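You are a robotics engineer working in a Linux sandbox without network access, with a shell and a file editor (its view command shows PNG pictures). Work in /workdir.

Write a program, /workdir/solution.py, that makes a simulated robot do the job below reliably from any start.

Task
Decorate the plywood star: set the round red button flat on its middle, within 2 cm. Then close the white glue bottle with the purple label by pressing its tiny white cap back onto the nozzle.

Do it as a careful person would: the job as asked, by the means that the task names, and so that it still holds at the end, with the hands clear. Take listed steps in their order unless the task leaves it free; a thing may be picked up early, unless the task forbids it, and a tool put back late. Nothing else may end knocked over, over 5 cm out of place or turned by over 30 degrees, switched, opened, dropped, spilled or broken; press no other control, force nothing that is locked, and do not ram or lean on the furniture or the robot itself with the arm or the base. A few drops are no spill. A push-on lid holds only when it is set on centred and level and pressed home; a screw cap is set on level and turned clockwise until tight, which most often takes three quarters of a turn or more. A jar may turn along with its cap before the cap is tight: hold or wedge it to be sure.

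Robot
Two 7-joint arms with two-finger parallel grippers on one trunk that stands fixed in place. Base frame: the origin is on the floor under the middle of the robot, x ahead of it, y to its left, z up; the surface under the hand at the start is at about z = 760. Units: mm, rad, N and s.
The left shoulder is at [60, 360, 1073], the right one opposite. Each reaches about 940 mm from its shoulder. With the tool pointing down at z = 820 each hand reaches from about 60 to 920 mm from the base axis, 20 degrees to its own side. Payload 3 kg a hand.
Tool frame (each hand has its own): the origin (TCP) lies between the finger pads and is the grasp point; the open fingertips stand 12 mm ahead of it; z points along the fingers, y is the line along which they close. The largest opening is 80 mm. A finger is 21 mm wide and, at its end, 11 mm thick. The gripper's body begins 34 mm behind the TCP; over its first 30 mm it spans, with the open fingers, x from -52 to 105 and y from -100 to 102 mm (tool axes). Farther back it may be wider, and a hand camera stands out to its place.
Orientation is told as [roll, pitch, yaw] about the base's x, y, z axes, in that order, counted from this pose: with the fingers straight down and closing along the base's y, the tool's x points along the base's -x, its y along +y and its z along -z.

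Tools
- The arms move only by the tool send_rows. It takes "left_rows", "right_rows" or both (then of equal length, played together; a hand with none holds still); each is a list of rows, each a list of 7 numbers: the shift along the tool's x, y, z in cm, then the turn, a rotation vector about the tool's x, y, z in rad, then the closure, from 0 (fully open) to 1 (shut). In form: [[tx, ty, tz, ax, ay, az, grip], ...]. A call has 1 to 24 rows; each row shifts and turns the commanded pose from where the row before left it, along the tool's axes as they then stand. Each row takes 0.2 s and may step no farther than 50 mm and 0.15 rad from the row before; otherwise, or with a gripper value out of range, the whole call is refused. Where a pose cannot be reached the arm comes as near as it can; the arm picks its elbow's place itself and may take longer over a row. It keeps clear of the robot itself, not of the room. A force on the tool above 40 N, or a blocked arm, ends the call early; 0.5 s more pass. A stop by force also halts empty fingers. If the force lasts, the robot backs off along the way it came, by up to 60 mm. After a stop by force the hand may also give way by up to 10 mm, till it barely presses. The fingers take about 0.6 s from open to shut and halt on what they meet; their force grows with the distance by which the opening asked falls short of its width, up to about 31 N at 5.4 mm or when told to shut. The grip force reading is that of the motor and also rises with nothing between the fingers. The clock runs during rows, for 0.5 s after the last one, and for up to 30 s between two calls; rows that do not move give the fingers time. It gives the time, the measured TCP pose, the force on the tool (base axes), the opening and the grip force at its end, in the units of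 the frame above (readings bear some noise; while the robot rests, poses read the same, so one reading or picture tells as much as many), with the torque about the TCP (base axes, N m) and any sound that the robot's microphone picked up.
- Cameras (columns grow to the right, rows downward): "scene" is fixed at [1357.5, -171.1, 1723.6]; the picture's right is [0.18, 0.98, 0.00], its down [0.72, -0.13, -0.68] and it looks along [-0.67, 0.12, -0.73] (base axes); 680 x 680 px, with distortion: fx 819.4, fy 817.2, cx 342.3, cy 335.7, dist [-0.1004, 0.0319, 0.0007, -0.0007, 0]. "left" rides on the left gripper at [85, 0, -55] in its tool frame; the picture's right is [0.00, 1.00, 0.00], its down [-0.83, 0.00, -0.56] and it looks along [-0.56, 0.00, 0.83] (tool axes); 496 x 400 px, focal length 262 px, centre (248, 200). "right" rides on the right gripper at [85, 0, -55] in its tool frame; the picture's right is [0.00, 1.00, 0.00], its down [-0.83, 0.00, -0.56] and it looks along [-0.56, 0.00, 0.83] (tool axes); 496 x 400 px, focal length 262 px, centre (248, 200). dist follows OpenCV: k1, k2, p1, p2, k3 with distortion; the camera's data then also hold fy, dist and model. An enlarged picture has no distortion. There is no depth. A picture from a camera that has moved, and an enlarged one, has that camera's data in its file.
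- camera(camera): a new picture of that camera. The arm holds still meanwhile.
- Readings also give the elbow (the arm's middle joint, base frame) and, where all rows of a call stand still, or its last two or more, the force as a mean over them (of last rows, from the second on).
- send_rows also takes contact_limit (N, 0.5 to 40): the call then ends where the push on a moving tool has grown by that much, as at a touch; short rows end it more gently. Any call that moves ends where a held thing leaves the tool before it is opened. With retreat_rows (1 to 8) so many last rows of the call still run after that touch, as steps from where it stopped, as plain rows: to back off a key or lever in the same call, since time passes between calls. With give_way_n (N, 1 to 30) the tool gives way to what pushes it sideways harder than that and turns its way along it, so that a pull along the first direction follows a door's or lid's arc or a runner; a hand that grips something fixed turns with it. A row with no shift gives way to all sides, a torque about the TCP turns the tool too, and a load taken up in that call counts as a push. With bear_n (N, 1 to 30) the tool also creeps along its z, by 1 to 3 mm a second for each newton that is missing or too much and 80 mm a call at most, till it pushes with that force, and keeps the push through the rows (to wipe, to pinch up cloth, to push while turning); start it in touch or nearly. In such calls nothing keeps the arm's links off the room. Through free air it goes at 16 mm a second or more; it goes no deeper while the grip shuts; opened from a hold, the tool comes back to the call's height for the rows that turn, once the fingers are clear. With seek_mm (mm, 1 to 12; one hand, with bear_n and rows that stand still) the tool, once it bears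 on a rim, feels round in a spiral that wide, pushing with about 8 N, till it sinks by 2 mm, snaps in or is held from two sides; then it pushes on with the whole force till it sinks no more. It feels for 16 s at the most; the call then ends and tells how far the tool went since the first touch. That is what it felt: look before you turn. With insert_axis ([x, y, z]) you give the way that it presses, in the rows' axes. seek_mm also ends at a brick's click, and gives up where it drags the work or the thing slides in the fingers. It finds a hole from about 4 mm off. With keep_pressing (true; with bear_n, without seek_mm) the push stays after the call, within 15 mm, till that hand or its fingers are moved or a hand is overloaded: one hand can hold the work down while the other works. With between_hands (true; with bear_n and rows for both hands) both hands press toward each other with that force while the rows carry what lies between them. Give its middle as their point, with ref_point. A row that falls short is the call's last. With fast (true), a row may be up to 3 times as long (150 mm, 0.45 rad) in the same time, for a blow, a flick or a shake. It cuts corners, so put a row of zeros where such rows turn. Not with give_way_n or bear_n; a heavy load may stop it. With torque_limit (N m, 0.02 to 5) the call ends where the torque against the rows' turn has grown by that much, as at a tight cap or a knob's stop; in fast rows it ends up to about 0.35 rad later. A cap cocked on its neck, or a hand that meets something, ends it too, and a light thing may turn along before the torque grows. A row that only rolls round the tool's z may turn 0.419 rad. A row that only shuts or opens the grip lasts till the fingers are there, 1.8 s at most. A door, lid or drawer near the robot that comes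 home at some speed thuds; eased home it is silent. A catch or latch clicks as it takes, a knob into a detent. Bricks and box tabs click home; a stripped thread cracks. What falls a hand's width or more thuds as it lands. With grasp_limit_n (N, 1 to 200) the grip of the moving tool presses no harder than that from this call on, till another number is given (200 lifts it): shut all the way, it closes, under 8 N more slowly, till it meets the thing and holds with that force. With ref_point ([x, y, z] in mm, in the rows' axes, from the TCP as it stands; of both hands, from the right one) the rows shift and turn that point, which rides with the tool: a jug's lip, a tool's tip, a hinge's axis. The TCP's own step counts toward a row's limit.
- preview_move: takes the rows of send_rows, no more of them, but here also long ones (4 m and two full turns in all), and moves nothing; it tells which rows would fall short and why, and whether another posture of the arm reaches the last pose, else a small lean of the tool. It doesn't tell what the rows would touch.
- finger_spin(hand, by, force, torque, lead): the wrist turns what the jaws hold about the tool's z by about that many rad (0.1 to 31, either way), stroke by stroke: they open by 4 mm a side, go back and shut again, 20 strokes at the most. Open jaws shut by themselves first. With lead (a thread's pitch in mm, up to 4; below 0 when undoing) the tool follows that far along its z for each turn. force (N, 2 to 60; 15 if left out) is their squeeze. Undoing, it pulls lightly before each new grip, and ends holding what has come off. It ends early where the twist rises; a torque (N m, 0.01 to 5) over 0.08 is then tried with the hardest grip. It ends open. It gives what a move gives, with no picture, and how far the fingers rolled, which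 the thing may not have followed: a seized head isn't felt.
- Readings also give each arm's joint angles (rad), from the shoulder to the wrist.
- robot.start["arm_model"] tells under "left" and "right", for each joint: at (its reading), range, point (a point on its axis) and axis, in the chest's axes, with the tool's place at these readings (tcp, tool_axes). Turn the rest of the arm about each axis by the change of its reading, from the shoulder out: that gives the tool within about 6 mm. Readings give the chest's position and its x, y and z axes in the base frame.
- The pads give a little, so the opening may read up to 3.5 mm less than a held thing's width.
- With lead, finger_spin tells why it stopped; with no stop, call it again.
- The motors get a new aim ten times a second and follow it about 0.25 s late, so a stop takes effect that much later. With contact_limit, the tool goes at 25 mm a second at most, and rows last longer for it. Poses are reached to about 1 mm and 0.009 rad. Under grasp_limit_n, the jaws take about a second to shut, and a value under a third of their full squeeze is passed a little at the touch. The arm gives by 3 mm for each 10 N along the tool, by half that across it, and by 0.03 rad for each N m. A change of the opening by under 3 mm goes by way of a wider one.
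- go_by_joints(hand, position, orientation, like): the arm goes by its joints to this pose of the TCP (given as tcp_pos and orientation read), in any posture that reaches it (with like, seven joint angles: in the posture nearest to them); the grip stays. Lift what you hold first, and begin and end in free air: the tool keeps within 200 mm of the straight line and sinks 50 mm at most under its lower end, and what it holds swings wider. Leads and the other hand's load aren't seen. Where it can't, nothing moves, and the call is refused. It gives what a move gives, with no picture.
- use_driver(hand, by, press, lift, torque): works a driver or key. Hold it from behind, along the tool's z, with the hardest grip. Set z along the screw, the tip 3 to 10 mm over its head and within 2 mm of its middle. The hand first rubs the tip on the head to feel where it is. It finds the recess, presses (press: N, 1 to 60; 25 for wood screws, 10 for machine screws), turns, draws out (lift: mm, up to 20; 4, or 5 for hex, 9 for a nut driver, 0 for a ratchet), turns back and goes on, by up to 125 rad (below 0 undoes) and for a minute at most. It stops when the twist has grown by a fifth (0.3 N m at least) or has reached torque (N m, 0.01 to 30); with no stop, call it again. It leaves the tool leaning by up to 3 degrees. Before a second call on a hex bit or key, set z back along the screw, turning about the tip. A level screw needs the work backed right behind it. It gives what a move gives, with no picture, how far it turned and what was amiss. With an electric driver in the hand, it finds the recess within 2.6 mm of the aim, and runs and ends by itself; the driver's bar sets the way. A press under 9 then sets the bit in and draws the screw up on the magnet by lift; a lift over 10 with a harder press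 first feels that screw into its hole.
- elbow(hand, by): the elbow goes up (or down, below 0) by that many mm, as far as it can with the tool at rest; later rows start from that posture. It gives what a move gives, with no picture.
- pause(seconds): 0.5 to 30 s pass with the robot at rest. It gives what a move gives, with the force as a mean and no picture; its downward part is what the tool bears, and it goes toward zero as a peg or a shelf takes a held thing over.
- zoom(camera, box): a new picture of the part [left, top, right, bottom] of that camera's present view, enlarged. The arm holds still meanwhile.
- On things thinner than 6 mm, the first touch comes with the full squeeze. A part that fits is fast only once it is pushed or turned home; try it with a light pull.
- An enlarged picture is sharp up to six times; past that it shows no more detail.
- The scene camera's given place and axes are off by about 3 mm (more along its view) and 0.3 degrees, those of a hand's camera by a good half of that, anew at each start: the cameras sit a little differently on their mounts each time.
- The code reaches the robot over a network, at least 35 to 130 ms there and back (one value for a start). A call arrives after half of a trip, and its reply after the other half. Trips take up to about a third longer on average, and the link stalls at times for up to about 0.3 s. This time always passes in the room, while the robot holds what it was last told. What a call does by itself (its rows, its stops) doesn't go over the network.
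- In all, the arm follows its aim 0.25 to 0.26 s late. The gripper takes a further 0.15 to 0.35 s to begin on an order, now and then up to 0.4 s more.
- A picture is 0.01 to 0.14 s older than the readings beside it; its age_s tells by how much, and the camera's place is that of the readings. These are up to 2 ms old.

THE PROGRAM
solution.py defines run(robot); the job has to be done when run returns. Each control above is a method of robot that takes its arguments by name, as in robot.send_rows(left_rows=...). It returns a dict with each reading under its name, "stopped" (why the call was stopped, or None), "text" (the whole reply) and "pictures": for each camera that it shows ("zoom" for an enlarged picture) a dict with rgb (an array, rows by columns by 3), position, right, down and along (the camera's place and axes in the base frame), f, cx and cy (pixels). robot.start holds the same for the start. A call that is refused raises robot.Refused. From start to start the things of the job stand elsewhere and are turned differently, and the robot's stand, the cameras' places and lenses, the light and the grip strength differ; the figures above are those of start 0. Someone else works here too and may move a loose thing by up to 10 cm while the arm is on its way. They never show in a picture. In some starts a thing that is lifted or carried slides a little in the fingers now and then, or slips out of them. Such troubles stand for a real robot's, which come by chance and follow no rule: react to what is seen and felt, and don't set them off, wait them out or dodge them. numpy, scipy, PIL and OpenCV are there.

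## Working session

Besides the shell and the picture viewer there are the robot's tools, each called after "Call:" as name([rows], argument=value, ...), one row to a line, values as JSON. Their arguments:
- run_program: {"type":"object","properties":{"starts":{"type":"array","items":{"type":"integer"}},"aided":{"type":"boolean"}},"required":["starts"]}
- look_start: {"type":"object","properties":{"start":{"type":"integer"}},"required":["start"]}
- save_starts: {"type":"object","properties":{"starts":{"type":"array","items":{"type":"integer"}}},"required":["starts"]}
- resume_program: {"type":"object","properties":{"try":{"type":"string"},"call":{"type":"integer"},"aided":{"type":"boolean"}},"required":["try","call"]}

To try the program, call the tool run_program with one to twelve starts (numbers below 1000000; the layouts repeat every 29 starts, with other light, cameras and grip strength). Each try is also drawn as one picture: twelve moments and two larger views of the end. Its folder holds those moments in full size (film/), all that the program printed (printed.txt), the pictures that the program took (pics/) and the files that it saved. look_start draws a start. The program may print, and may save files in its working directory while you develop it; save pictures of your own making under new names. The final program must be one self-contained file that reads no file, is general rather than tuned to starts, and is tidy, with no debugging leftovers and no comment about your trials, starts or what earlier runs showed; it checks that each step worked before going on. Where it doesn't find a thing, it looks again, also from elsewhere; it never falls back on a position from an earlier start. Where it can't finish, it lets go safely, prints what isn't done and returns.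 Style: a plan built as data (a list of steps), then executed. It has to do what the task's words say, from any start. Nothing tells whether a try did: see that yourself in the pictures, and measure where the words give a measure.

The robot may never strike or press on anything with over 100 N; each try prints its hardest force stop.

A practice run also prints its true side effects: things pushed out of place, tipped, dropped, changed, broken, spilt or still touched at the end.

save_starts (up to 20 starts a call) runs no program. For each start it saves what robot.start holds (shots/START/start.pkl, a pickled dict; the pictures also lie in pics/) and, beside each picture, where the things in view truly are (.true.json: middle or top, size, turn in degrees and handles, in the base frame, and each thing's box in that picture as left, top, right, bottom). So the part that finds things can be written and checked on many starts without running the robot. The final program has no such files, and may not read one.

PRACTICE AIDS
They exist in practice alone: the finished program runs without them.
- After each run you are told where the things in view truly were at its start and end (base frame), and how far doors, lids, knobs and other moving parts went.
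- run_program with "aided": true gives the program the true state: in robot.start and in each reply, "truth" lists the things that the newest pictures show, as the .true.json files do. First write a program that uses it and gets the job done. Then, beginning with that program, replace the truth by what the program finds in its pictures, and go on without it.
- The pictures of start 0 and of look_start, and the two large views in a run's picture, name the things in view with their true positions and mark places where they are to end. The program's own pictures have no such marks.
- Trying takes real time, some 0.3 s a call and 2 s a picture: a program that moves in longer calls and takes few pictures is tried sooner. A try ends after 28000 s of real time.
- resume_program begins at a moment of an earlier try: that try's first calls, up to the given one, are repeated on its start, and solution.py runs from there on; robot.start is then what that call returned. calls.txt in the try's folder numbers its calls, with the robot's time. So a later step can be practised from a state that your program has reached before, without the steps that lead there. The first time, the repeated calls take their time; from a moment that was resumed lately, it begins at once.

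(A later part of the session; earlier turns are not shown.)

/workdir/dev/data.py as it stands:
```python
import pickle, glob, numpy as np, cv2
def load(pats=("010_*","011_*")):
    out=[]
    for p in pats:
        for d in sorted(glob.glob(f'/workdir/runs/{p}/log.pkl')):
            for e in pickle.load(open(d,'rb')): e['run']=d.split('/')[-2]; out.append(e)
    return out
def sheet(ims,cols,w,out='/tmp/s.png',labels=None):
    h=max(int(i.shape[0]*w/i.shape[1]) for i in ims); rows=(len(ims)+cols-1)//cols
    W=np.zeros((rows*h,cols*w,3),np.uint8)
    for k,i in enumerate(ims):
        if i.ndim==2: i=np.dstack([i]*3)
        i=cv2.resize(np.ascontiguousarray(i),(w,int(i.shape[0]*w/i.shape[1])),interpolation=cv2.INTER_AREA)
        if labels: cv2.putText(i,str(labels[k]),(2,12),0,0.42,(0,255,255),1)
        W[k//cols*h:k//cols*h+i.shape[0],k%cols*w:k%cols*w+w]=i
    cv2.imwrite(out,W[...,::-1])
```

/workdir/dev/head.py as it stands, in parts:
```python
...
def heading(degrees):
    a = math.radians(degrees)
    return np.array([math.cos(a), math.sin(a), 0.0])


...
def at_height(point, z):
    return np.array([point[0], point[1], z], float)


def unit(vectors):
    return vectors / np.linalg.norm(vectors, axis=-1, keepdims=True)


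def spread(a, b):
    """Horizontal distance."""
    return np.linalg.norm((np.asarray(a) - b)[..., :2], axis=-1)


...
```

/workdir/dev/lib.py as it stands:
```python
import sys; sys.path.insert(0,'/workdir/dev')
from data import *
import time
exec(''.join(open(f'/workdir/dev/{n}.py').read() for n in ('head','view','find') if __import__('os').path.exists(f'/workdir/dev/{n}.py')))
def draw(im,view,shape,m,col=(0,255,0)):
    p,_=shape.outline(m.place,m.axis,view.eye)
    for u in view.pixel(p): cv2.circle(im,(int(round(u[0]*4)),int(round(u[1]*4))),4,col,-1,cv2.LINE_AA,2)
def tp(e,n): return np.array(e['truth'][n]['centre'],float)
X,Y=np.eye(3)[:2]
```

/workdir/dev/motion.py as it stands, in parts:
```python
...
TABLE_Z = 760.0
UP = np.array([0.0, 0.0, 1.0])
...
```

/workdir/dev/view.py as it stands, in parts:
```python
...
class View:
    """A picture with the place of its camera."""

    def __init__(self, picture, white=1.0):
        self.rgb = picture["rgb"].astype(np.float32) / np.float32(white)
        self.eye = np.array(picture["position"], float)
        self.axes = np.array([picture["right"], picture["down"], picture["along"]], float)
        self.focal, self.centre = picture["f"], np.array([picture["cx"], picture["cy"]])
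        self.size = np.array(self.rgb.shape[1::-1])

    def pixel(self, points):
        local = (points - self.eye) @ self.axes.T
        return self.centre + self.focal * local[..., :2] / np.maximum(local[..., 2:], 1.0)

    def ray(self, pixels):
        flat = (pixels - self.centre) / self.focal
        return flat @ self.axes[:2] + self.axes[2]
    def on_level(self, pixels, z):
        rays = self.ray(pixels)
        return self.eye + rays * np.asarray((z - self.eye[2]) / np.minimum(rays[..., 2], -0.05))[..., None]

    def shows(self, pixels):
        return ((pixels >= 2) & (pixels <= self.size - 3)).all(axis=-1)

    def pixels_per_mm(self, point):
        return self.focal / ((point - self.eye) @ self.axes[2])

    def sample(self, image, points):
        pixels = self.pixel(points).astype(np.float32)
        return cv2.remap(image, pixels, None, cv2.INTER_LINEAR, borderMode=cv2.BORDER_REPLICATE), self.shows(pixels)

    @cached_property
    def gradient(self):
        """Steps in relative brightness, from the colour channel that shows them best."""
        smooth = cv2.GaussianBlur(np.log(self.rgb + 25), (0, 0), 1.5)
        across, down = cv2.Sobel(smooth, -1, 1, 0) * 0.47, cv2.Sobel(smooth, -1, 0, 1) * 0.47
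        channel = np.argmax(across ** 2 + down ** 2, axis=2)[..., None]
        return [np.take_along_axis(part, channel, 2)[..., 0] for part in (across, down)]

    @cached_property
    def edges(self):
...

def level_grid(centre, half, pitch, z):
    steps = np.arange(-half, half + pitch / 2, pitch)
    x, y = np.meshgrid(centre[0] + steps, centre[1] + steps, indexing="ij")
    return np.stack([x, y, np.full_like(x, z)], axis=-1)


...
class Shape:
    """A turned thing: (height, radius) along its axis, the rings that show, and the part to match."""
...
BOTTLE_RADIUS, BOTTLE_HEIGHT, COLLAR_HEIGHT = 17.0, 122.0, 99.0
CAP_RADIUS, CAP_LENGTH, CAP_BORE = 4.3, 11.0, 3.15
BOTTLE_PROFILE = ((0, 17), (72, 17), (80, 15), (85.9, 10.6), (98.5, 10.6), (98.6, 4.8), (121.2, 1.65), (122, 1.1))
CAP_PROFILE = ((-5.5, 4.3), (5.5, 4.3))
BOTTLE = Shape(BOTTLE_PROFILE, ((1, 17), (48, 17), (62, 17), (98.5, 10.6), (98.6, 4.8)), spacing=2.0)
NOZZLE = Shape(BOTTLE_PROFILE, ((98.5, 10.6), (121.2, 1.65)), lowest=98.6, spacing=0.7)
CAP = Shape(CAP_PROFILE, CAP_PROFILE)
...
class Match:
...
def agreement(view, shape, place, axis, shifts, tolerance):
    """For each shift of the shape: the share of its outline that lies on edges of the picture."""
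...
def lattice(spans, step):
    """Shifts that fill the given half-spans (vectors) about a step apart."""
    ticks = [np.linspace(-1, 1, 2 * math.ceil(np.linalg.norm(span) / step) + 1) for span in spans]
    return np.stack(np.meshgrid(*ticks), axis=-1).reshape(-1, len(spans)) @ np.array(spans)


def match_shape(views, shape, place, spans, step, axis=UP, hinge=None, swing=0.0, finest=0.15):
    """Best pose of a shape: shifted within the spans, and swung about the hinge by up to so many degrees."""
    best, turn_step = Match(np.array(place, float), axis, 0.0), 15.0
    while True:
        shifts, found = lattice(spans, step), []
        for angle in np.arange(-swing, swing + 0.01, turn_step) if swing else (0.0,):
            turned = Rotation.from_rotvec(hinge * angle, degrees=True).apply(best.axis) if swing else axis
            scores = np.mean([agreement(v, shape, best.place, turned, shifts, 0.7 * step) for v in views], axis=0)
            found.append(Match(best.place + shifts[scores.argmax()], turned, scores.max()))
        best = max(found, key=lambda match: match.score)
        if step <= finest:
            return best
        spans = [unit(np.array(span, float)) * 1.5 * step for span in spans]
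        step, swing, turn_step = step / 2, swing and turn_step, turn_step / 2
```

View /tmp/s.png

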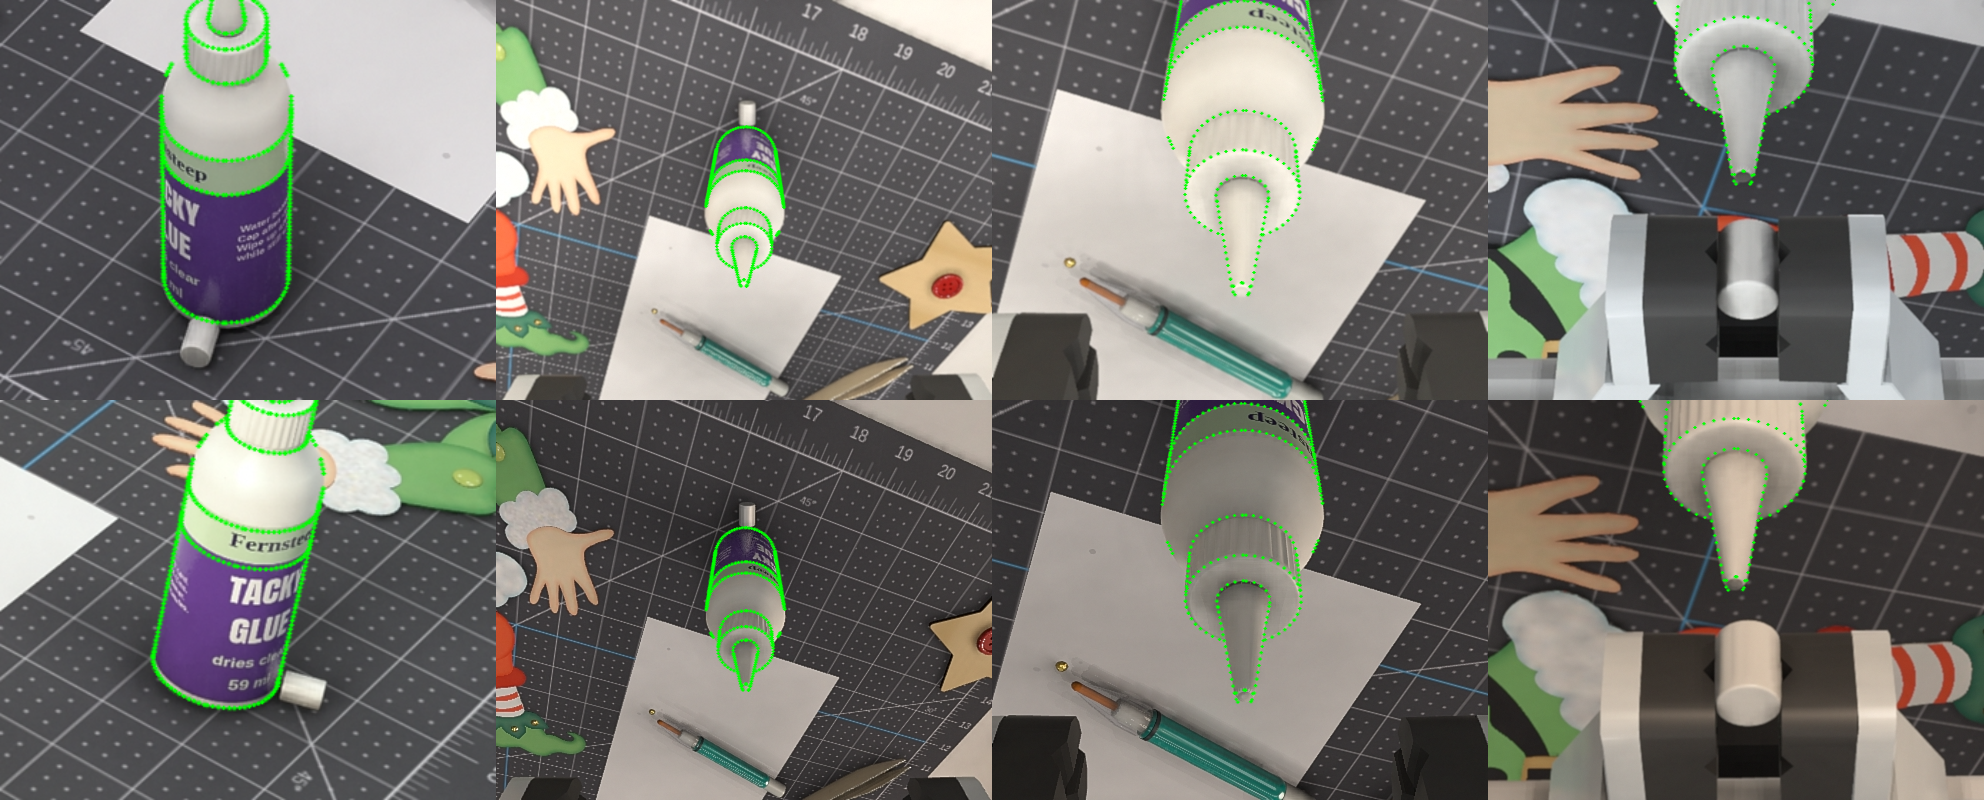

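```bash
cd /workdir; python3 - <<'E'
import re
s=open('dev/view.py').read()
s=s.replace("BOTTLE_PROFILE = ((0, 17), (72, 17), (80, 15), (85.9, 10.6), (98.5, 10.6), (98.6, 4.8), (121.2, 1.65), (122, 1.1))","BOTTLE_PROFILE = ((0, 17.2), (72.5, 17.2), (79.5, 15), (85.9, 10.6), (98.5, 10.6), (98.6, 4.85), (121.2, 1.5), (122, 1))")
s=s.replace("((1, 17), (48, 17), (62, 17), (98.5, 10.6), (98.6, 4.8))","((1.7, 17.2), (51.5, 17.2), (64.5, 17.2), (86, 10.6), (98.5, 10.6))")
s=s.replace("(121.2, 1.65)), lowest","(121.2, 1.5)), lowest")
open('dev/view.py','w').write(s)
E
cat > /tmp/a.py <<'E'
exec(open('/workdir/dev/lib.py').read())
D=load(); ims=[]
for tag in ('hover','near'):
  for l,r in zip([e for e in D if e['tag']==tag+'_l'],[e for e in D if e['tag']==tag+'_r']):
    t0=time.time()
    vs=[View(l['pic']),View(r['pic'])]; b=at_height(tp(l,'glue bottle'),762)
    ns=[match_shape([v],NOZZLE,b,[7*X,7*Y],0.6) for v in vs]
    vs[1].eye+=ns[0].place-ns[1].place
    pos,ax,w=l['pose']['left']
    m=match_shape(vs,CAP,pos+4*ax[:,2],[8*ax[:,0],4*ax[:,1],10*ax[:,2]],1.0,axis=ax[:,0],hinge=ax[:,1],swing=45)
    each=[agreement(v,CAP,m.place,m.axis,np.zeros((1,3)),0.2)[0].round(2) for v in vs]
    err=ax.T@((m.place-ns[0].place)-(tp(r,'glue cap')-b))
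    print(l['run'],[((n.place-b)[:2].round(1).tolist(),round(n.score,2)) for n in ns],'cap',(ax.T@(m.place-pos)).round(1),'tilt',round(np.degrees(m.axis@ax[:,2]),1),r['truth']['glue cap']['tilt'],round(m.score,2),each,'err',err.round(1),round(time.time()-t0,1))
    if tag=='hover':
      for v in vs: im=v.rgb.astype(np.uint8); draw(im,v,NOZZLE,ns[0]); draw(im,v,CAP,m); ims.append(im[:,124:372])
sheet(ims,8,248)
E
time python3 /tmp/a.py | sed 's/np.float64//g'
```

```text
010_start4 [([0.6, -1.8], (0.41)), ([-1.2, -1.5], (0.6))] cap [-1.6 -0.3 10.4] tilt 0.0 0 0.39 [(0.64), (0.5)] err [-1.5  0.2  0.4] 1.5
010_start5 [([0.3, -0.9], (0.39)), ([0.4, -2.5], (0.43))] cap [-1.3  0.4  8.2] tilt 0.0 0 0.4 [(0.75), (0.41)] err [-1.   0.1  0.4] 1.2
011_start10 [([-0.9, 1.0], (0.42)), ([0.6, -2.0], (0.61))] cap [-0.9  0.2  6.6] tilt 1.9 0 0.4 [(0.62), (0.55)] err [-0.8 -0.6  0.7] 1.1
011_start25 [([-0.3, 0.3], (0.36)), ([-0.4, 0.9], (0.59))] cap [-0.9  0.6 11.1] tilt 3.7 0 0.56 [(0.67), (0.79)] err [-0.5  0.9  0.5] 1.2
011_start27 [([-0.6, -0.4], (0.44)), ([-0.6, -0.1], (0.67))] cap [-0.6  0.3  7.9] tilt -1.9 0 0.44 [(0.64), (0.58)] err [-0.7  0.2  0.2] 1.4
011_start6 [([1.6, 0.6], (0.46)), ([0.6, -1.3], (0.61))] cap [-0.6 -1.5  5.1] tilt 0.0 0 0.52 [(0.86), (0.57)] err [-0.9  0.6  0.3] 1.1
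011_start8 [([0.3, -2.9], (0.34)), ([-0.6, -1.5], (0.71))] cap [-0.1 -0.2  7.8] tilt 0.0 0 0.61 [(0.8), (0.78)] err [-0.4 -0.5 -0. ] 1.2
011_start9 [([-0.6, -2.0], (0.41)), ([1.8, 0.7], (0.64))] cap [-1.4  1.   6.3] tilt 3.7 2 0.4 [(0.65), (0.55)] err [-1.5  1.  -0.6] 1.1
010_start4 [([0.3, -0.3], (0.24)), ([-0.7, -1.8], (0.57))] cap [-1.2  0.1  9. ] tilt 1.9 0 0.36 [(0.57), (0.49)] err [-0.2  0.1  0.8] 1.1
010_start5 [([0.0, 0.7], (0.3)), ([0.3, -3.1], (0.4))] cap [-0.7  0.   7.5] tilt 1.9 0 0.33 [(0.63), (0.27)] err [-0.3  0.5  1.1] 1.0
011_start10 [([-1.3, 2.2], (0.26)), ([0.7, -1.9], (0.62))] cap [-0.1  0.5  6.1] tilt 3.7 0 0.4 [(0.65), (0.51)] err [-0.4 -0.3  1.6] 1.0
011_start25 [([0.1, 0.4], (0.24)), ([-0.4, 0.0], (0.53))] cap [-1.2 -0.1 11.1] tilt 3.7 0 0.51 [(0.67), (0.73)] err [-0.4  0.   0.2] 1.1
011_start27 [([-1.0, 0.6], (0.28)), ([-0.6, -0.3], (0.66))] cap [0.1 0.9 7. ] tilt 3.7 0 0.38 [(0.58), (0.47)] err [0.1 0.4 0.5] 1.0
011_start6 [([1.5, 0.5], (0.3)), ([0.4, -1.5], (0.6))] cap [-0.1 -0.9  5.8] tilt -0.0 0 0.51 [(0.83), (0.59)] err [-0.8  0.6  1.4] 1.5
011_start8 [([0.5, -2.1], (0.26)), ([-0.4, -1.2], (0.65))] cap [-0.2  0.4  6.7] tilt -0.0 0 0.46 [(0.81), (0.49)] err [-0.   0.4  0.5] 1.2
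011_start9 [([-0.9, -0.3], (0.26)), ([1.8, 0.9], (0.57))] cap [-0.1  1.4  5.3] tilt 11.2 2 0.38 [(0.47), (0.56)] err [-0.5  1.   0.8] 1.1
real	0m20.192s
user	0m19.267s
sys	0m1.142s
```

View /tmp/s.png

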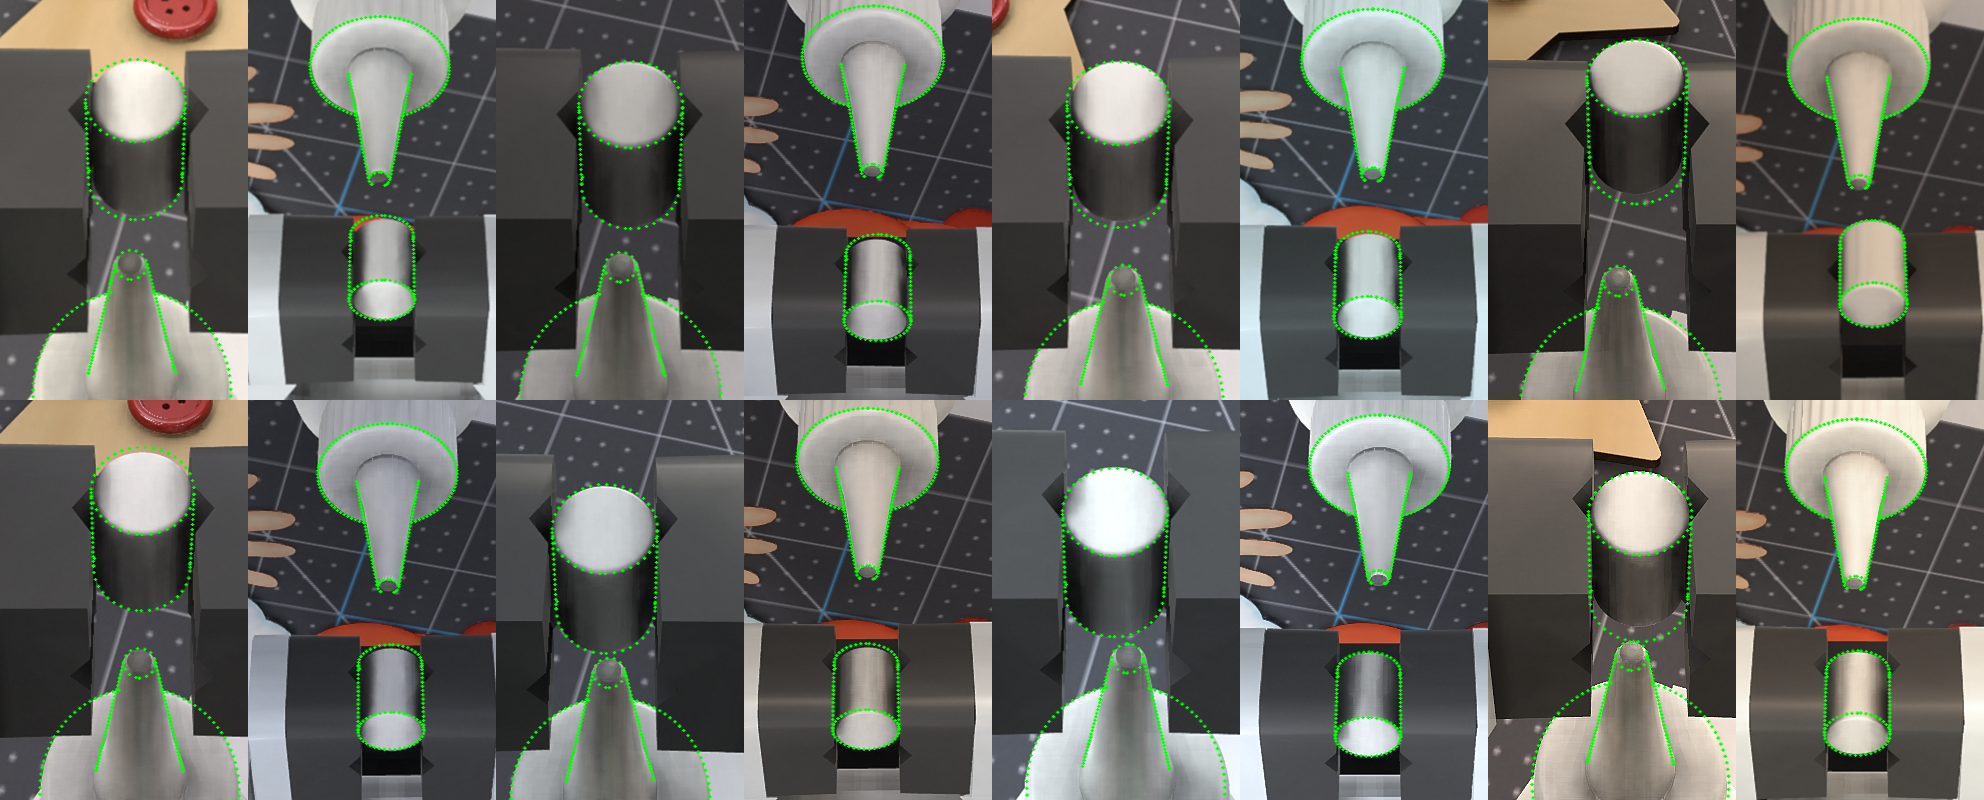

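```bash
cd /workdir; cat > /tmp/a.py <<'E'
exec(open('/workdir/dev/lib.py').read())
D=load(); ims=[]
S=[]
for l,r in zip([e for e in D if e['tag']=='hover_l'],[e for e in D if e['tag']=='hover_r']):
    vs=[View(l['pic']),View(r['pic'])]; b=at_height(tp(l,'glue bottle'),762)
    ns=[match_shape([v],NOZZLE,b,[7*X,7*Y],0.6) for v in vs]
    for v,n in zip(vs,ns): v.eye+=b-n.place
    if r['truth']['glue cap']['tilt']==0:
        for v in vs: S.append([v,tp(r,'glue cap'),UP])
for e in D:
    if e['tag']=='cap_hover': S.append([View(e['pic']),at_height(tp(e,'glue cap'),766.2),heading(20)])
def mk(p):
    a=p['L']/2
    prof=((-a,p['R0']),(a-p['b'],p['R1']),(a,p['rt']))
    return Shape(prof,(prof[0],prof[2]),spacing=0.5)
for p in (dict(L=10.6,R0=4.15,R1=4.15,b=0.3,rt=4.0),dict(L=11,R0=4.0,R1=4.0,b=0.5,rt=3.8)):
  for it in range(3):
    for s in S: s[1]=match_shape([s[0]],mk(p),s[1],[3*X,3*Y] if it==0 else [X*.4,Y*.4],.5 if it==0 else .2,axis=s[2],finest=0.06).place
    def sc(p): sh=mk(p); return np.mean([agreement(s[0],sh,s[1],s[2],lattice([X*.2,Y*.2],.1),0.1).max() for s in S])
    for k in p:
        ds=np.array([-2,-1,-.5,0,.5,1,2])*(0.1 if k[0] in 'rRb' else .3)/(1+it)
        v=[sc({**p,k:p[k]+d}) for d in ds]; p[k]=round(float(p[k]+ds[np.argmax(v)]),2)
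    print(round(sc(p),3),p)
for s in S[:6]+S[-2:]:
    im=s[0].rgb.astype(np.uint8); draw(im,s[0],mk(p),Match(s[1],s[2],0)); u=s[0].pixel(s[1]).astype(int); ims.append(cv2.resize(im[max(u[1]-110,0):u[1]+110,u[0]-110:u[0]+110],(440,440)))
sheet(ims,4,440)
E
time python3 /tmp/a.py | sed 's/np.float64//g'
```

```text
0.597 {'L': 10.6, 'R0': 4.25, 'R1': 4.25, 'b': 0.35, 'rt': 4.1}
0.61 {'L': 10.6, 'R0': 4.25, 'R1': 4.25, 'b': 0.35, 'rt': 4.1}
0.61 {'L': 10.6, 'R0': 4.25, 'R1': 4.25, 'b': 0.28, 'rt': 4.1}
0.523 {'L': 11.0, 'R0': 4.0, 'R1': 4.0, 'b': 0.3, 'rt': 3.9}
0.536 {'L': 11.0, 'R0': 4.0, 'R1': 4.1, 'b': 0.3, 'rt': 3.95}
0.552 {'L': 11.0, 'R0': 4.0, 'R1': 4.17, 'b': 0.32, 'rt': 3.95}
real	0m13.700s
user	0m13.150s
sys	0m0.781s
```

View /tmp/s.png

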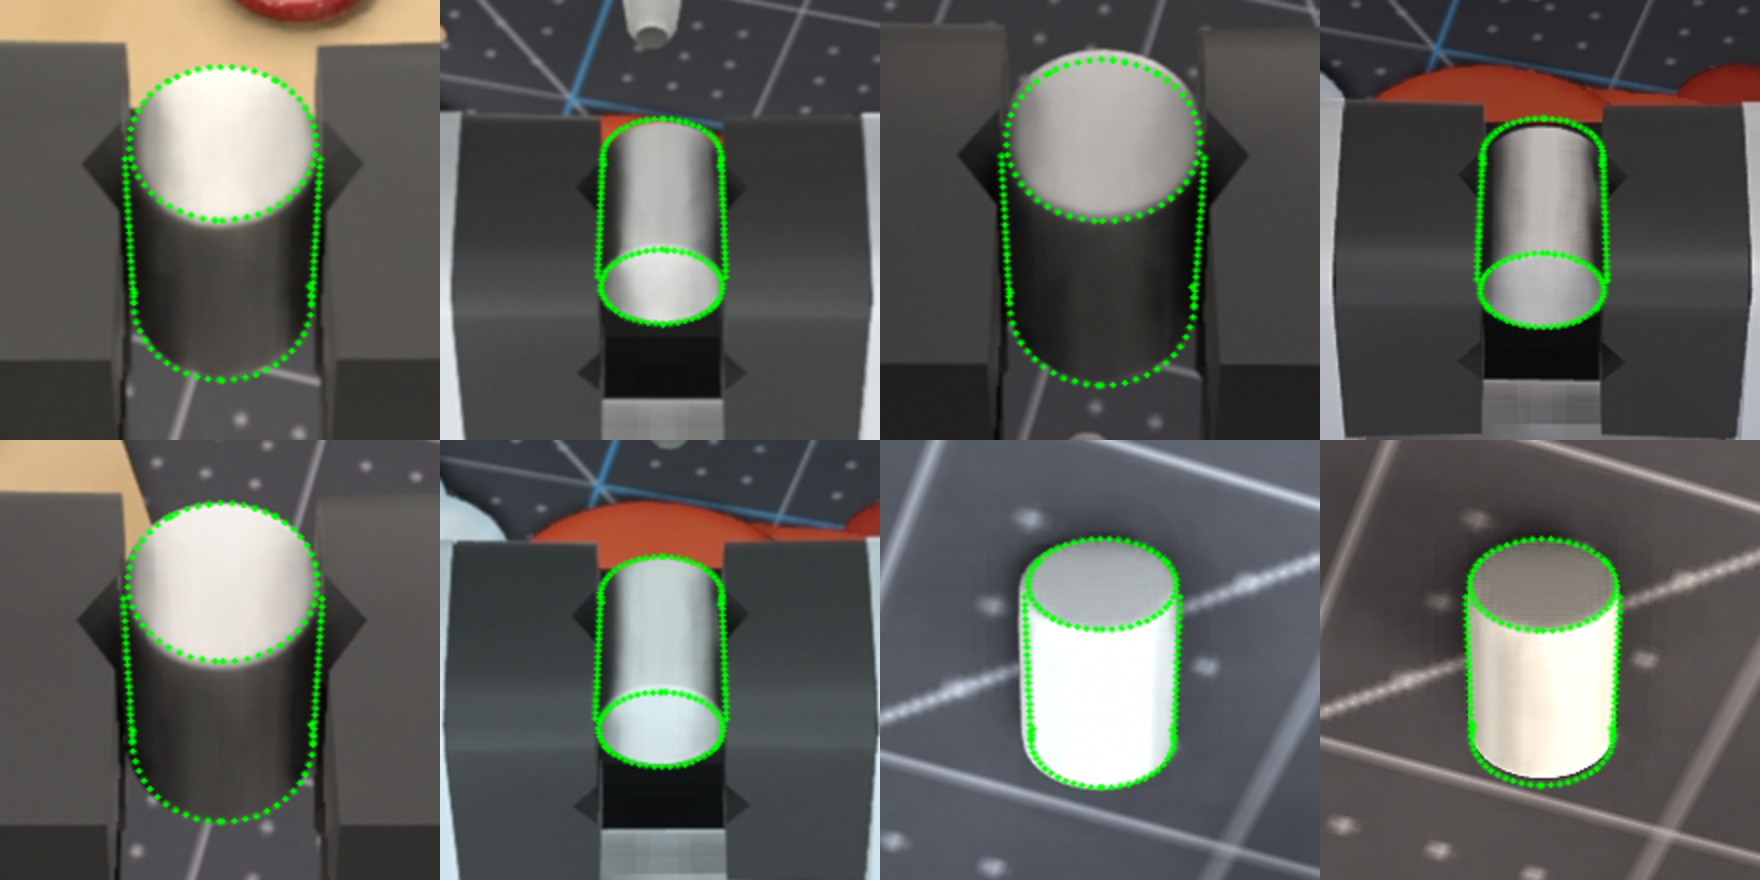

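```bash
cd /workdir; python3 - <<'E'
s=open('dev/view.py').read()
s=s.replace("CAP_RADIUS, CAP_LENGTH, CAP_BORE = 4.3, 11.0, 3.15","CAP_RADIUS, CAP_LENGTH, CAP_BORE = 4.2, 10.6, 3.15")
s=s.replace("CAP_PROFILE = ((-5.5, 4.3), (5.5, 4.3))","CAP_PROFILE = ((-CAP_LENGTH / 2, CAP_RADIUS), (CAP_LENGTH / 2, CAP_RADIUS))")
s=s.replace("finest=0.15","finest=0.25")
open('dev/view.py','w').write(s)
E
cat > /tmp/a.py <<'E'
exec(open('/workdir/dev/lib.py').read())
D=load(); ims=[]
def open_part(view):
    u,v=np.meshgrid(*(np.arange(n) for n in view.size))
    a,d=(u-view.centre[0])/view.focal,(v-view.centre[1])/view.focal
    return (d<0.24)|((np.abs(a)<0.30)&(d<0.68))
def raised_points(views):
    levels=TABLE_Z+np.r_[-6:30:3,30:200:4]
    found=[]
    maps=[]
    for v in views:
        g=cv2.GaussianBlur(np.log(v.rgb+25),(0,0),0.8); g=g-cv2.GaussianBlur(g,(0,0),4)
        maps.append(np.dstack([g,open_part(v).astype(np.float32)]))
    for k,v in enumerate(views):
        px=np.stack(np.meshgrid(*(np.arange(n) for n in v.size)),-1).astype(float)
        own=maps[k][...,:3]
        box=lambda a: cv2.blur(a,(9,9))
        energy=box((own**2).sum(2))
        costs=[]
        for z in levels:
            P=v.on_level(px,z); c=[]
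            for j,o in enumerate(views):
                if j==k: continue
                w,ok=o.sample(maps[j],P)
                cost=box(((w[...,:3]-own)**2).sum(2))/(energy+box((w[...,:3]**2).sum(2))+1e-4)
                c.append(np.where(box((ok*w[...,3]).astype(np.float32))>0.99,cost,np.nan))
            costs.append(np.mean(c,0))
        costs=np.array(costs); flat=costs[1:4].min(0)
        costs=np.nan_to_num(costs,nan=1)
        best=costs.argmin(0); low=costs.min(0); z=levels[best]
        rival=np.where(np.abs(levels[:,None,None]-z)>16,costs,1).min(0)
        ok=v.edges&(maps[k][...,3]>0)&(low<0.2)&(flat>2*low+0.05)&(rival>1.5*low+0.05)&(z>TABLE_Z+5)
        found.append(v.on_level(px[ok],z[ok]))
    P=np.vstack(found)
    from scipy.spatial import cKDTree
    n=cKDTree(P).query_ball_point(P,9,return_length=True)
    return P,n
sv=[e for e in D if e['tag']=='survey']
for i in (1,3,5,7):
    vs=[View(e['pic']) for e in sv[3*i:3*i+3]]; t0=time.time()
    P,n=raised_points(vs); print(len(P),(n>=10).sum(),time.time()-t0)
    G=level_grid([700,-150],330,1.0,761); im,ok=vs[0].sample(vs[0].rgb,G); im=(im*ok[...,None]*0.6).astype(np.uint8)
    for p,c in sorted(zip(P.tolist(),n),key=lambda a:a[0][2]):
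        col=cv2.applyColorMap(np.uint8([[np.clip((p[2]-761)*2,0,255)]]),cv2.COLORMAP_JET)[0,0][::-1].tolist()
        cv2.circle(im,(int(p[1]+480),int(p[0]-370)),2 if c>=10 else 0,col,-1)
    ims.append(im)
sheet(ims,2,661)
E
time python3 /tmp/a.py | sed 's/np.float64//g'
```

```text
2180 2077 18.05953025817871
2088 1954 18.48187279701233
5987 5802 21.739115476608276
3142 3013 20.470388412475586
real	1m58.671s
user	1m55.606s
sys	0m5.150s
```

View /tmp/s.png

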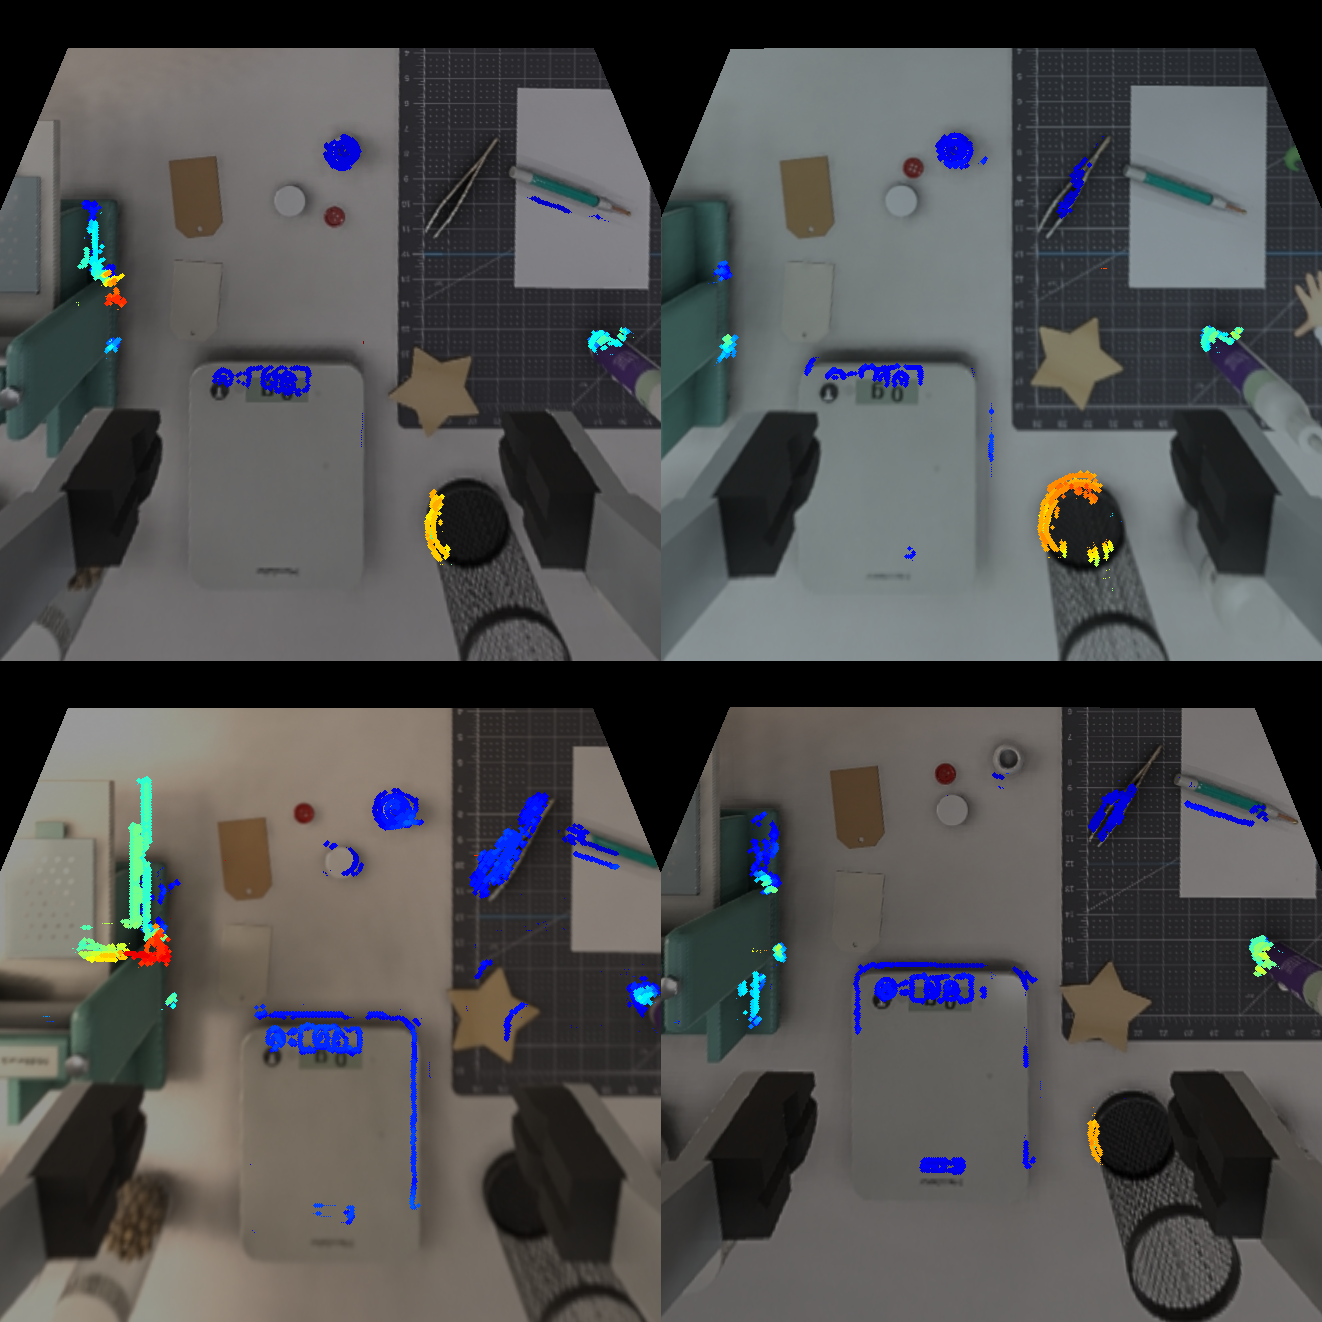

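```bash
cd /workdir; python3 - <<'E'
s=open('dev/view.py').read()
old=s[s.index('    def __init__(self, picture, white=1.0):'):s.index('    def pixel(self, points):')]
new='''    def __init__(self, picture, white=1.0):
        rgb = picture["rgb"]
        self.eye = np.array(picture["position"], float)
        self.axes = np.array([picture["right"], picture["down"], picture["along"]], float)
        self.focal, self.centre = picture["f"], np.array([picture["cx"], picture["cy"]])
        self.size = np.array(rgb.shape[1::-1])
        if "dist" in picture:
            lens, ideal = (np.array([[self.focal, 0, self.centre[0]], [0, fy, self.centre[1]], [0, 0, 1]])
                           for fy in (picture.get("fy", self.focal), self.focal))
            rgb = cv2.undistort(rgb, lens, np.array(picture["dist"], float), None, ideal)
        self.rgb = rgb.astype(np.float32) / np.float32(white)

'''
s=s.replace(old,new)
old=s[s.index('    def sample(self, image, points):'):s.index('    @cached_property\n    def gradient')]
new='''    def read(self, image, points):
        """The image's values where the points appear, and whether they are in the picture."""
        pixels = np.rint(self.pixel(points)).astype(int)
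        shown = self.shows(pixels)
        pixels[~shown] = 0
        return image[pixels[..., 1], pixels[..., 0]], shown

    def tint(self, red, green, blue):
        return self.rgb @ np.float32([red, green, blue]) / (self.rgb.sum(axis=2) + 30)

'''
s=s.replace(old,new)
s=s.replace('''def level_grid(''','''def white_of(picture):
    """The camera's colour cast, taking most of what it sees to be grey."""
    rgb = picture["rgb"].reshape(-1, 3).astype(float)
    rgb = rgb[(rgb.min(axis=1) > 50) & (rgb.max(axis=1) < 245)]
    return np.median(rgb / rgb.mean(axis=1, keepdims=True), axis=0) if len(rgb) > 1000 else np.ones(3)


def level_grid(''')
open('dev/view.py','w').write(s)
E
cat > dev/find.py <<'E'


# ---------------------------------------------------------------- finding the things

AHEAD, LEFT = heading(0), heading(90)
BUTTON_RADIUS, BUTTON_HEIGHT = 10.8, 4.0
STAR_TIP, STAR_NOTCH, STAR_HEIGHT = 49.0, 24.0, 4.0


def on_table(points):
    return (points[..., 0] > 200) & (points[..., 0] < 1100) & (np.abs(points[..., 1]) < 800)


def match_patch(view, tint, floor, z, pairs, turns, pitch):
    """Where a flat figure of this tint lies: pairs of points just inside and outside its edge must differ."""
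    tint = cv2.GaussianBlur(tint, (0, 0), 0.8)
    rows, columns = np.nonzero(ndimage.binary_fill_holes(tint > floor))
    centres = view.on_level(np.c_[columns, rows], z)
    centres = np.unique(np.rint(centres[on_table(centres)] / pitch), axis=0) * pitch
    if not len(centres):
        return None
    centres[:, 2] = z

    def contrast(places, turn):
        values, shown = view.read(tint, places[:, None, None] + Rotation.from_rotvec(UP * turn, degrees=True)
                                  .apply(pairs.reshape(-1, 3)).reshape(pairs.shape))
        steps = np.clip((values[..., 0] - values[..., 1]) / floor, 0, 1) * shown.all(axis=-1)
        return steps.mean(axis=1)

    scores = np.array([contrast(centres, turn) for turn in turns])
    turn, place = np.unravel_index(scores.argmax(), scores.shape)
    places = centres[place] + lattice([6 * AHEAD, 6 * LEFT], 0.75)
    scores = contrast(places, turns[turn])
    return Match(places[scores > scores.max() - 0.03].mean(axis=0), heading(turns[turn]), scores.max())


def find_button(view):
    redness = np.minimum(view.tint(1, -1, 0), view.tint(1, 0, -1)) - np.abs(view.tint(0, 1, -1))
    pairs = np.array([[heading(a) * 8.0, heading(a) * 16.0] for a in range(0, 360, 15)])
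    match = match_patch(view, redness, 0.12, TABLE_Z + BUTTON_HEIGHT, pairs, [0.0], 2.0)
    return match if match and match.score > 0.0 else None


def find_star(view):
    tan = np.minimum(view.tint(1, 0, -1), 2.5 * view.tint(0, 1, -1))
    corners = np.array([heading(36 * k) * (STAR_NOTCH if k % 2 else STAR_TIP) for k in range(11)])
    sides = np.diff(corners, axis=0)
    outward = unit(np.cross(sides, UP))
    pairs = np.vstack([np.stack([corners[:-1] + share * sides + gap * outward for gap in (-3.5, 3.5)], axis=1)
                       for share in (0.25, 0.5, 0.75)])
    match = match_patch(view, tan, 0.08, TABLE_Z + STAR_HEIGHT, pairs, np.arange(0, 72, 6.0), 3.0)
    return match if match and match.score > 0.0 else None


def find_bottle(view):
    """The foot of the upright bottle, looked for behind each purple patch."""
    purple = cv2.GaussianBlur(np.minimum(view.tint(0, -1, 1), 3 * view.tint(1, -1, 0)), (0, 0), 1.0) > 0.1
    _, _, stats, centres = cv2.connectedComponentsWithStats(np.uint8(purple))
    best = None
    for patch in 1 + np.argsort(-stats[1:, cv2.CC_STAT_AREA])[:2]:
        label = view.on_level(centres[patch], TABLE_Z + 27)
        if on_table(label) and stats[patch, cv2.CC_STAT_AREA] > 40 * view.pixels_per_mm(label) ** 2:
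            foot = at_height(label + 12 * unit(at_height(label - view.eye, 0)), TABLE_Z + 1)
            match = match_shape([view], BOTTLE, foot, [30 * AHEAD, 30 * LEFT], 2.0, finest=1.0)
            best = match if best is None or match.score > best.score else best
    return best if best and best.score > 0.0 else None
E
cat > /tmp/a.py <<'E'
exec(open('/workdir/dev/lib.py').read())
import json
for n in range(29):
    s=pickle.load(open(f'shots/{n}/start.pkl','rb')); T={}
    for c in ('scene','left','right'):
        for t in json.load(open(f'shots/{n}/pics/000_{c}.true.json'))['things']: T[t['name']]=np.array(t['centre'])
    out=f'{n:2d} '; t0=time.time()
    for name,f in (('button',find_button),('plywood star',find_star),('glue bottle',find_bottle)):
        for c in ('scene','left','right'):
            m=f(View(s['pictures'][c],white_of(s['pictures'][c])))
            out+= '    -     ' if m is None else f'{m.score:.2f}/{spread(m.place,T[name]) if name in T else -1:<5.0f}'
        out+='| '
    print(out,round(time.time()-t0,1))
E
time python3 /tmp/a.py | sed 's/np.float64//g'
```

```text
 0 1.00/3    0.89/612      -     | 0.71/6    0.69/412  0.67/4    | 0.44/2    0.38/5    0.61/4    |  3.9
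 1 1.00/6    0.89/648      -     | 0.72/2    0.72/434  0.67/6    | 0.51/4    0.46/2    0.19/2    |  3.0
 2 1.00/2    0.84/693  1.00/2    | 0.77/5    0.74/432  0.75/6    | 0.56/7    0.56/2    0.40/2    |  2.2
 3 1.00/7    0.85/697  1.00/6    | 0.70/3    0.65/3    0.71/10   | 0.52/3    0.42/2    0.58/8    |  2.5
 4 1.00/10   0.84/597  0.99/4    | 0.75/12   0.71/4    0.76/2    | 0.56/7    0.46/1    0.60/2    |  2.2
 5 1.00/7    0.89/619  1.00/4    | 0.74/444  0.70/448  0.79/11   | 0.49/4    0.42/3    0.53/5    |  2.2
 6 1.00/2    0.87/688  1.00/5    | 0.71/3    0.76/1    0.75/6    | 0.58/8    0.43/3    0.31/18   |  2.1
 7 1.00/11   0.89/612  1.00/4    | 0.77/11   0.69/414  0.69/10   | 0.45/7    0.47/2    0.51/6    |  2.2
 8 1.00/17   0.81/659  1.00/3    | 0.84/9    0.67/427  0.71/4    | 0.54/7    0.41/2    0.61/7    |  2.1
 9 1.00/8    1.00/9    1.00/3    | 0.72/7    0.76/447  0.64/9    | 0.49/11   0.47/1    0.61/1    |  2.3
10 1.00/8    0.87/669  1.00/3    | 0.76/8    0.73/426  0.73/4    | 0.59/3    0.55/3    0.20/45   |  2.3
11 1.00/11   0.87/680  1.00/6    | 0.83/11   0.72/381  0.67/2    | 0.49/7    0.44/1    0.57/1    |  2.5
12 1.00/6    1.00/4        -     | 0.78/3    0.68/415  0.72/8    | 0.60/4    0.40/3    0.65/1    |  2.3
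13 1.00/7    0.84/768  1.00/1    | 0.80/10   0.73/411  0.67/4    | 0.63/5    0.36/4    0.48/2    |  2.0
14 1.00/1    0.87/682      -     | 0.78/3    0.73/453  0.84/7    | 0.60/3    0.48/3    0.15/52   |  2.5
15 1.00/1    0.87/635  1.00/2    | 0.81/5    0.75/424  0.63/12   | 0.50/4    0.56/5    0.44/4    |  2.7
16 1.00/1    0.87/626  0.92/4    | 0.77/3    0.74/440  0.70/8    | 0.49/3    0.48/4    0.56/1    |  2.8
17 1.00/6    0.85/614  1.00/3    | 0.91/3    0.78/8    0.81/7    | 0.58/2    0.38/3    0.61/4    |  2.4
18 1.00/3    0.89/596  1.00/3    | 0.70/7    0.74/404  0.71/4    | 0.44/6    0.43/4    0.64/2    |  2.3
19 1.00/7    0.91/619  1.00/4    | 0.70/7    0.75/3    0.77/4    | 0.55/7    0.44/2    0.55/3    |  2.2
20 1.00/4    0.88/746      -     | 0.74/7    0.68/452  0.73/6    | 0.63/4    0.48/5    0.57/3    |  2.1
21 1.00/1    1.00/11       -     | 0.71/4    0.70/386  0.63/3    | 0.51/2    0.37/2    0.56/3    |  2.0
22 1.00/9    0.84/707  1.00/2    | 0.87/3    0.73/381  0.70/4    | 0.52/4    0.34/6    0.55/5    |  2.2
23 1.00/2    0.87/590  1.00/5    | 0.86/4    0.70/453  0.73/10   | 0.54/2    0.49/2    0.55/2    |  2.2
24 1.00/5    0.84/731  1.00/4    | 0.67/5    0.65/316  0.63/5    | 0.60/3    0.45/5    0.57/2    |  2.4
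25 1.00/1    0.86/720  1.00/4    | 0.73/4    0.75/449  0.62/5    | 0.50/6    0.44/4    0.59/6    |  2.1
26 1.00/3    0.87/772  0.70/1    | 0.86/7    0.76/5    0.74/8    | 0.54/2    0.54/3    0.55/1    |  2.2
27 1.00/4    0.87/645  0.95/4    | 0.81/3    0.77/455  0.81/1    | 0.59/9    0.44/1    0.62/2    |  2.4
28 1.00/4    0.87/589  1.00/4    | 0.71/2    0.73/383  0.78/2    | 0.54/6    0.41/4    0.57/2    |  2.2
real	1m9.915s
user	1m8.734s
sys	0m1.955s
```

```bash
cd /workdir; cat > /tmp/a.py <<'E'
exec(open('/workdir/dev/lib.py').read())
D=load(); ims=[]
for e in [e for e in D if e['tag']=='star_look'][:8]:
    s=pickle.load(open(f"shots/{e['run'].split('start')[1]}/start.pkl",'rb'))
    v=View(e['pic'],white_of(s['pictures']['right'])); c=tp(e,'plywood star')
    G=level_grid(c,60,0.3,765); im,_=v.read(v.rgb,G); im=np.clip(im,0,255).astype(np.uint8)
    tan=np.minimum(v.tint(1,0,-1),2.5*v.tint(0,1,-1)); t,_=v.read(tan,G)
    cs,_=cv2.findContours(np.uint8(t>0.1),cv2.RETR_EXTERNAL,cv2.CHAIN_APPROX_NONE); k=max(cs,key=len); M=cv2.moments(k); cc=np.array([M['m10'],M['m01']])/M['m00']
    r=np.linalg.norm(k[:,0]-cc,axis=1)*.3; print(r.min().round(1),r.max().round(1),((cc-200)*.3).round(1),t[200,200],np.median(t),white_of(s['pictures']['right']).round(2))
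    ims.append(im)
sheet(ims,4,400)
E
time python3 /tmp/a.py | sed 's/np.float64//g'
```

```text
5.0 48.8 [-6.3 17.4] 0.09492578 -0.053496886 [1.01 1.01 0.99]
16.3 47.4 [-0.1 -7.3] 0.10196356 -0.0057315147 [1.01 0.99 0.99]
27.4 48.2 [-3.3  1.5] 0.103602685 -0.050640196 [1.05 1.   0.95]
0.6 57.1 [-10.1   6.2] 0.09643343 -0.06017698 [0.95 1.02 1.03]
27.4 48.0 [ 3.  -3.1] 0.11366992 -0.05480165 [1.07 1.   0.93]
27.3 48.5 [-3.9 -3.3] 0.110783294 -0.03040258 [1.08 1.   0.91]
19.3 48.5 [0.5 1.7] 0.09917989 -0.055060953 [0.98 0.99 1.03]
6.6 50.5 [-8.4 16.7] 0.094764926 -0.012627276 [1.04 1.   0.96]
real	0m1.967s
user	0m1.849s
sys	0m0.309s
```

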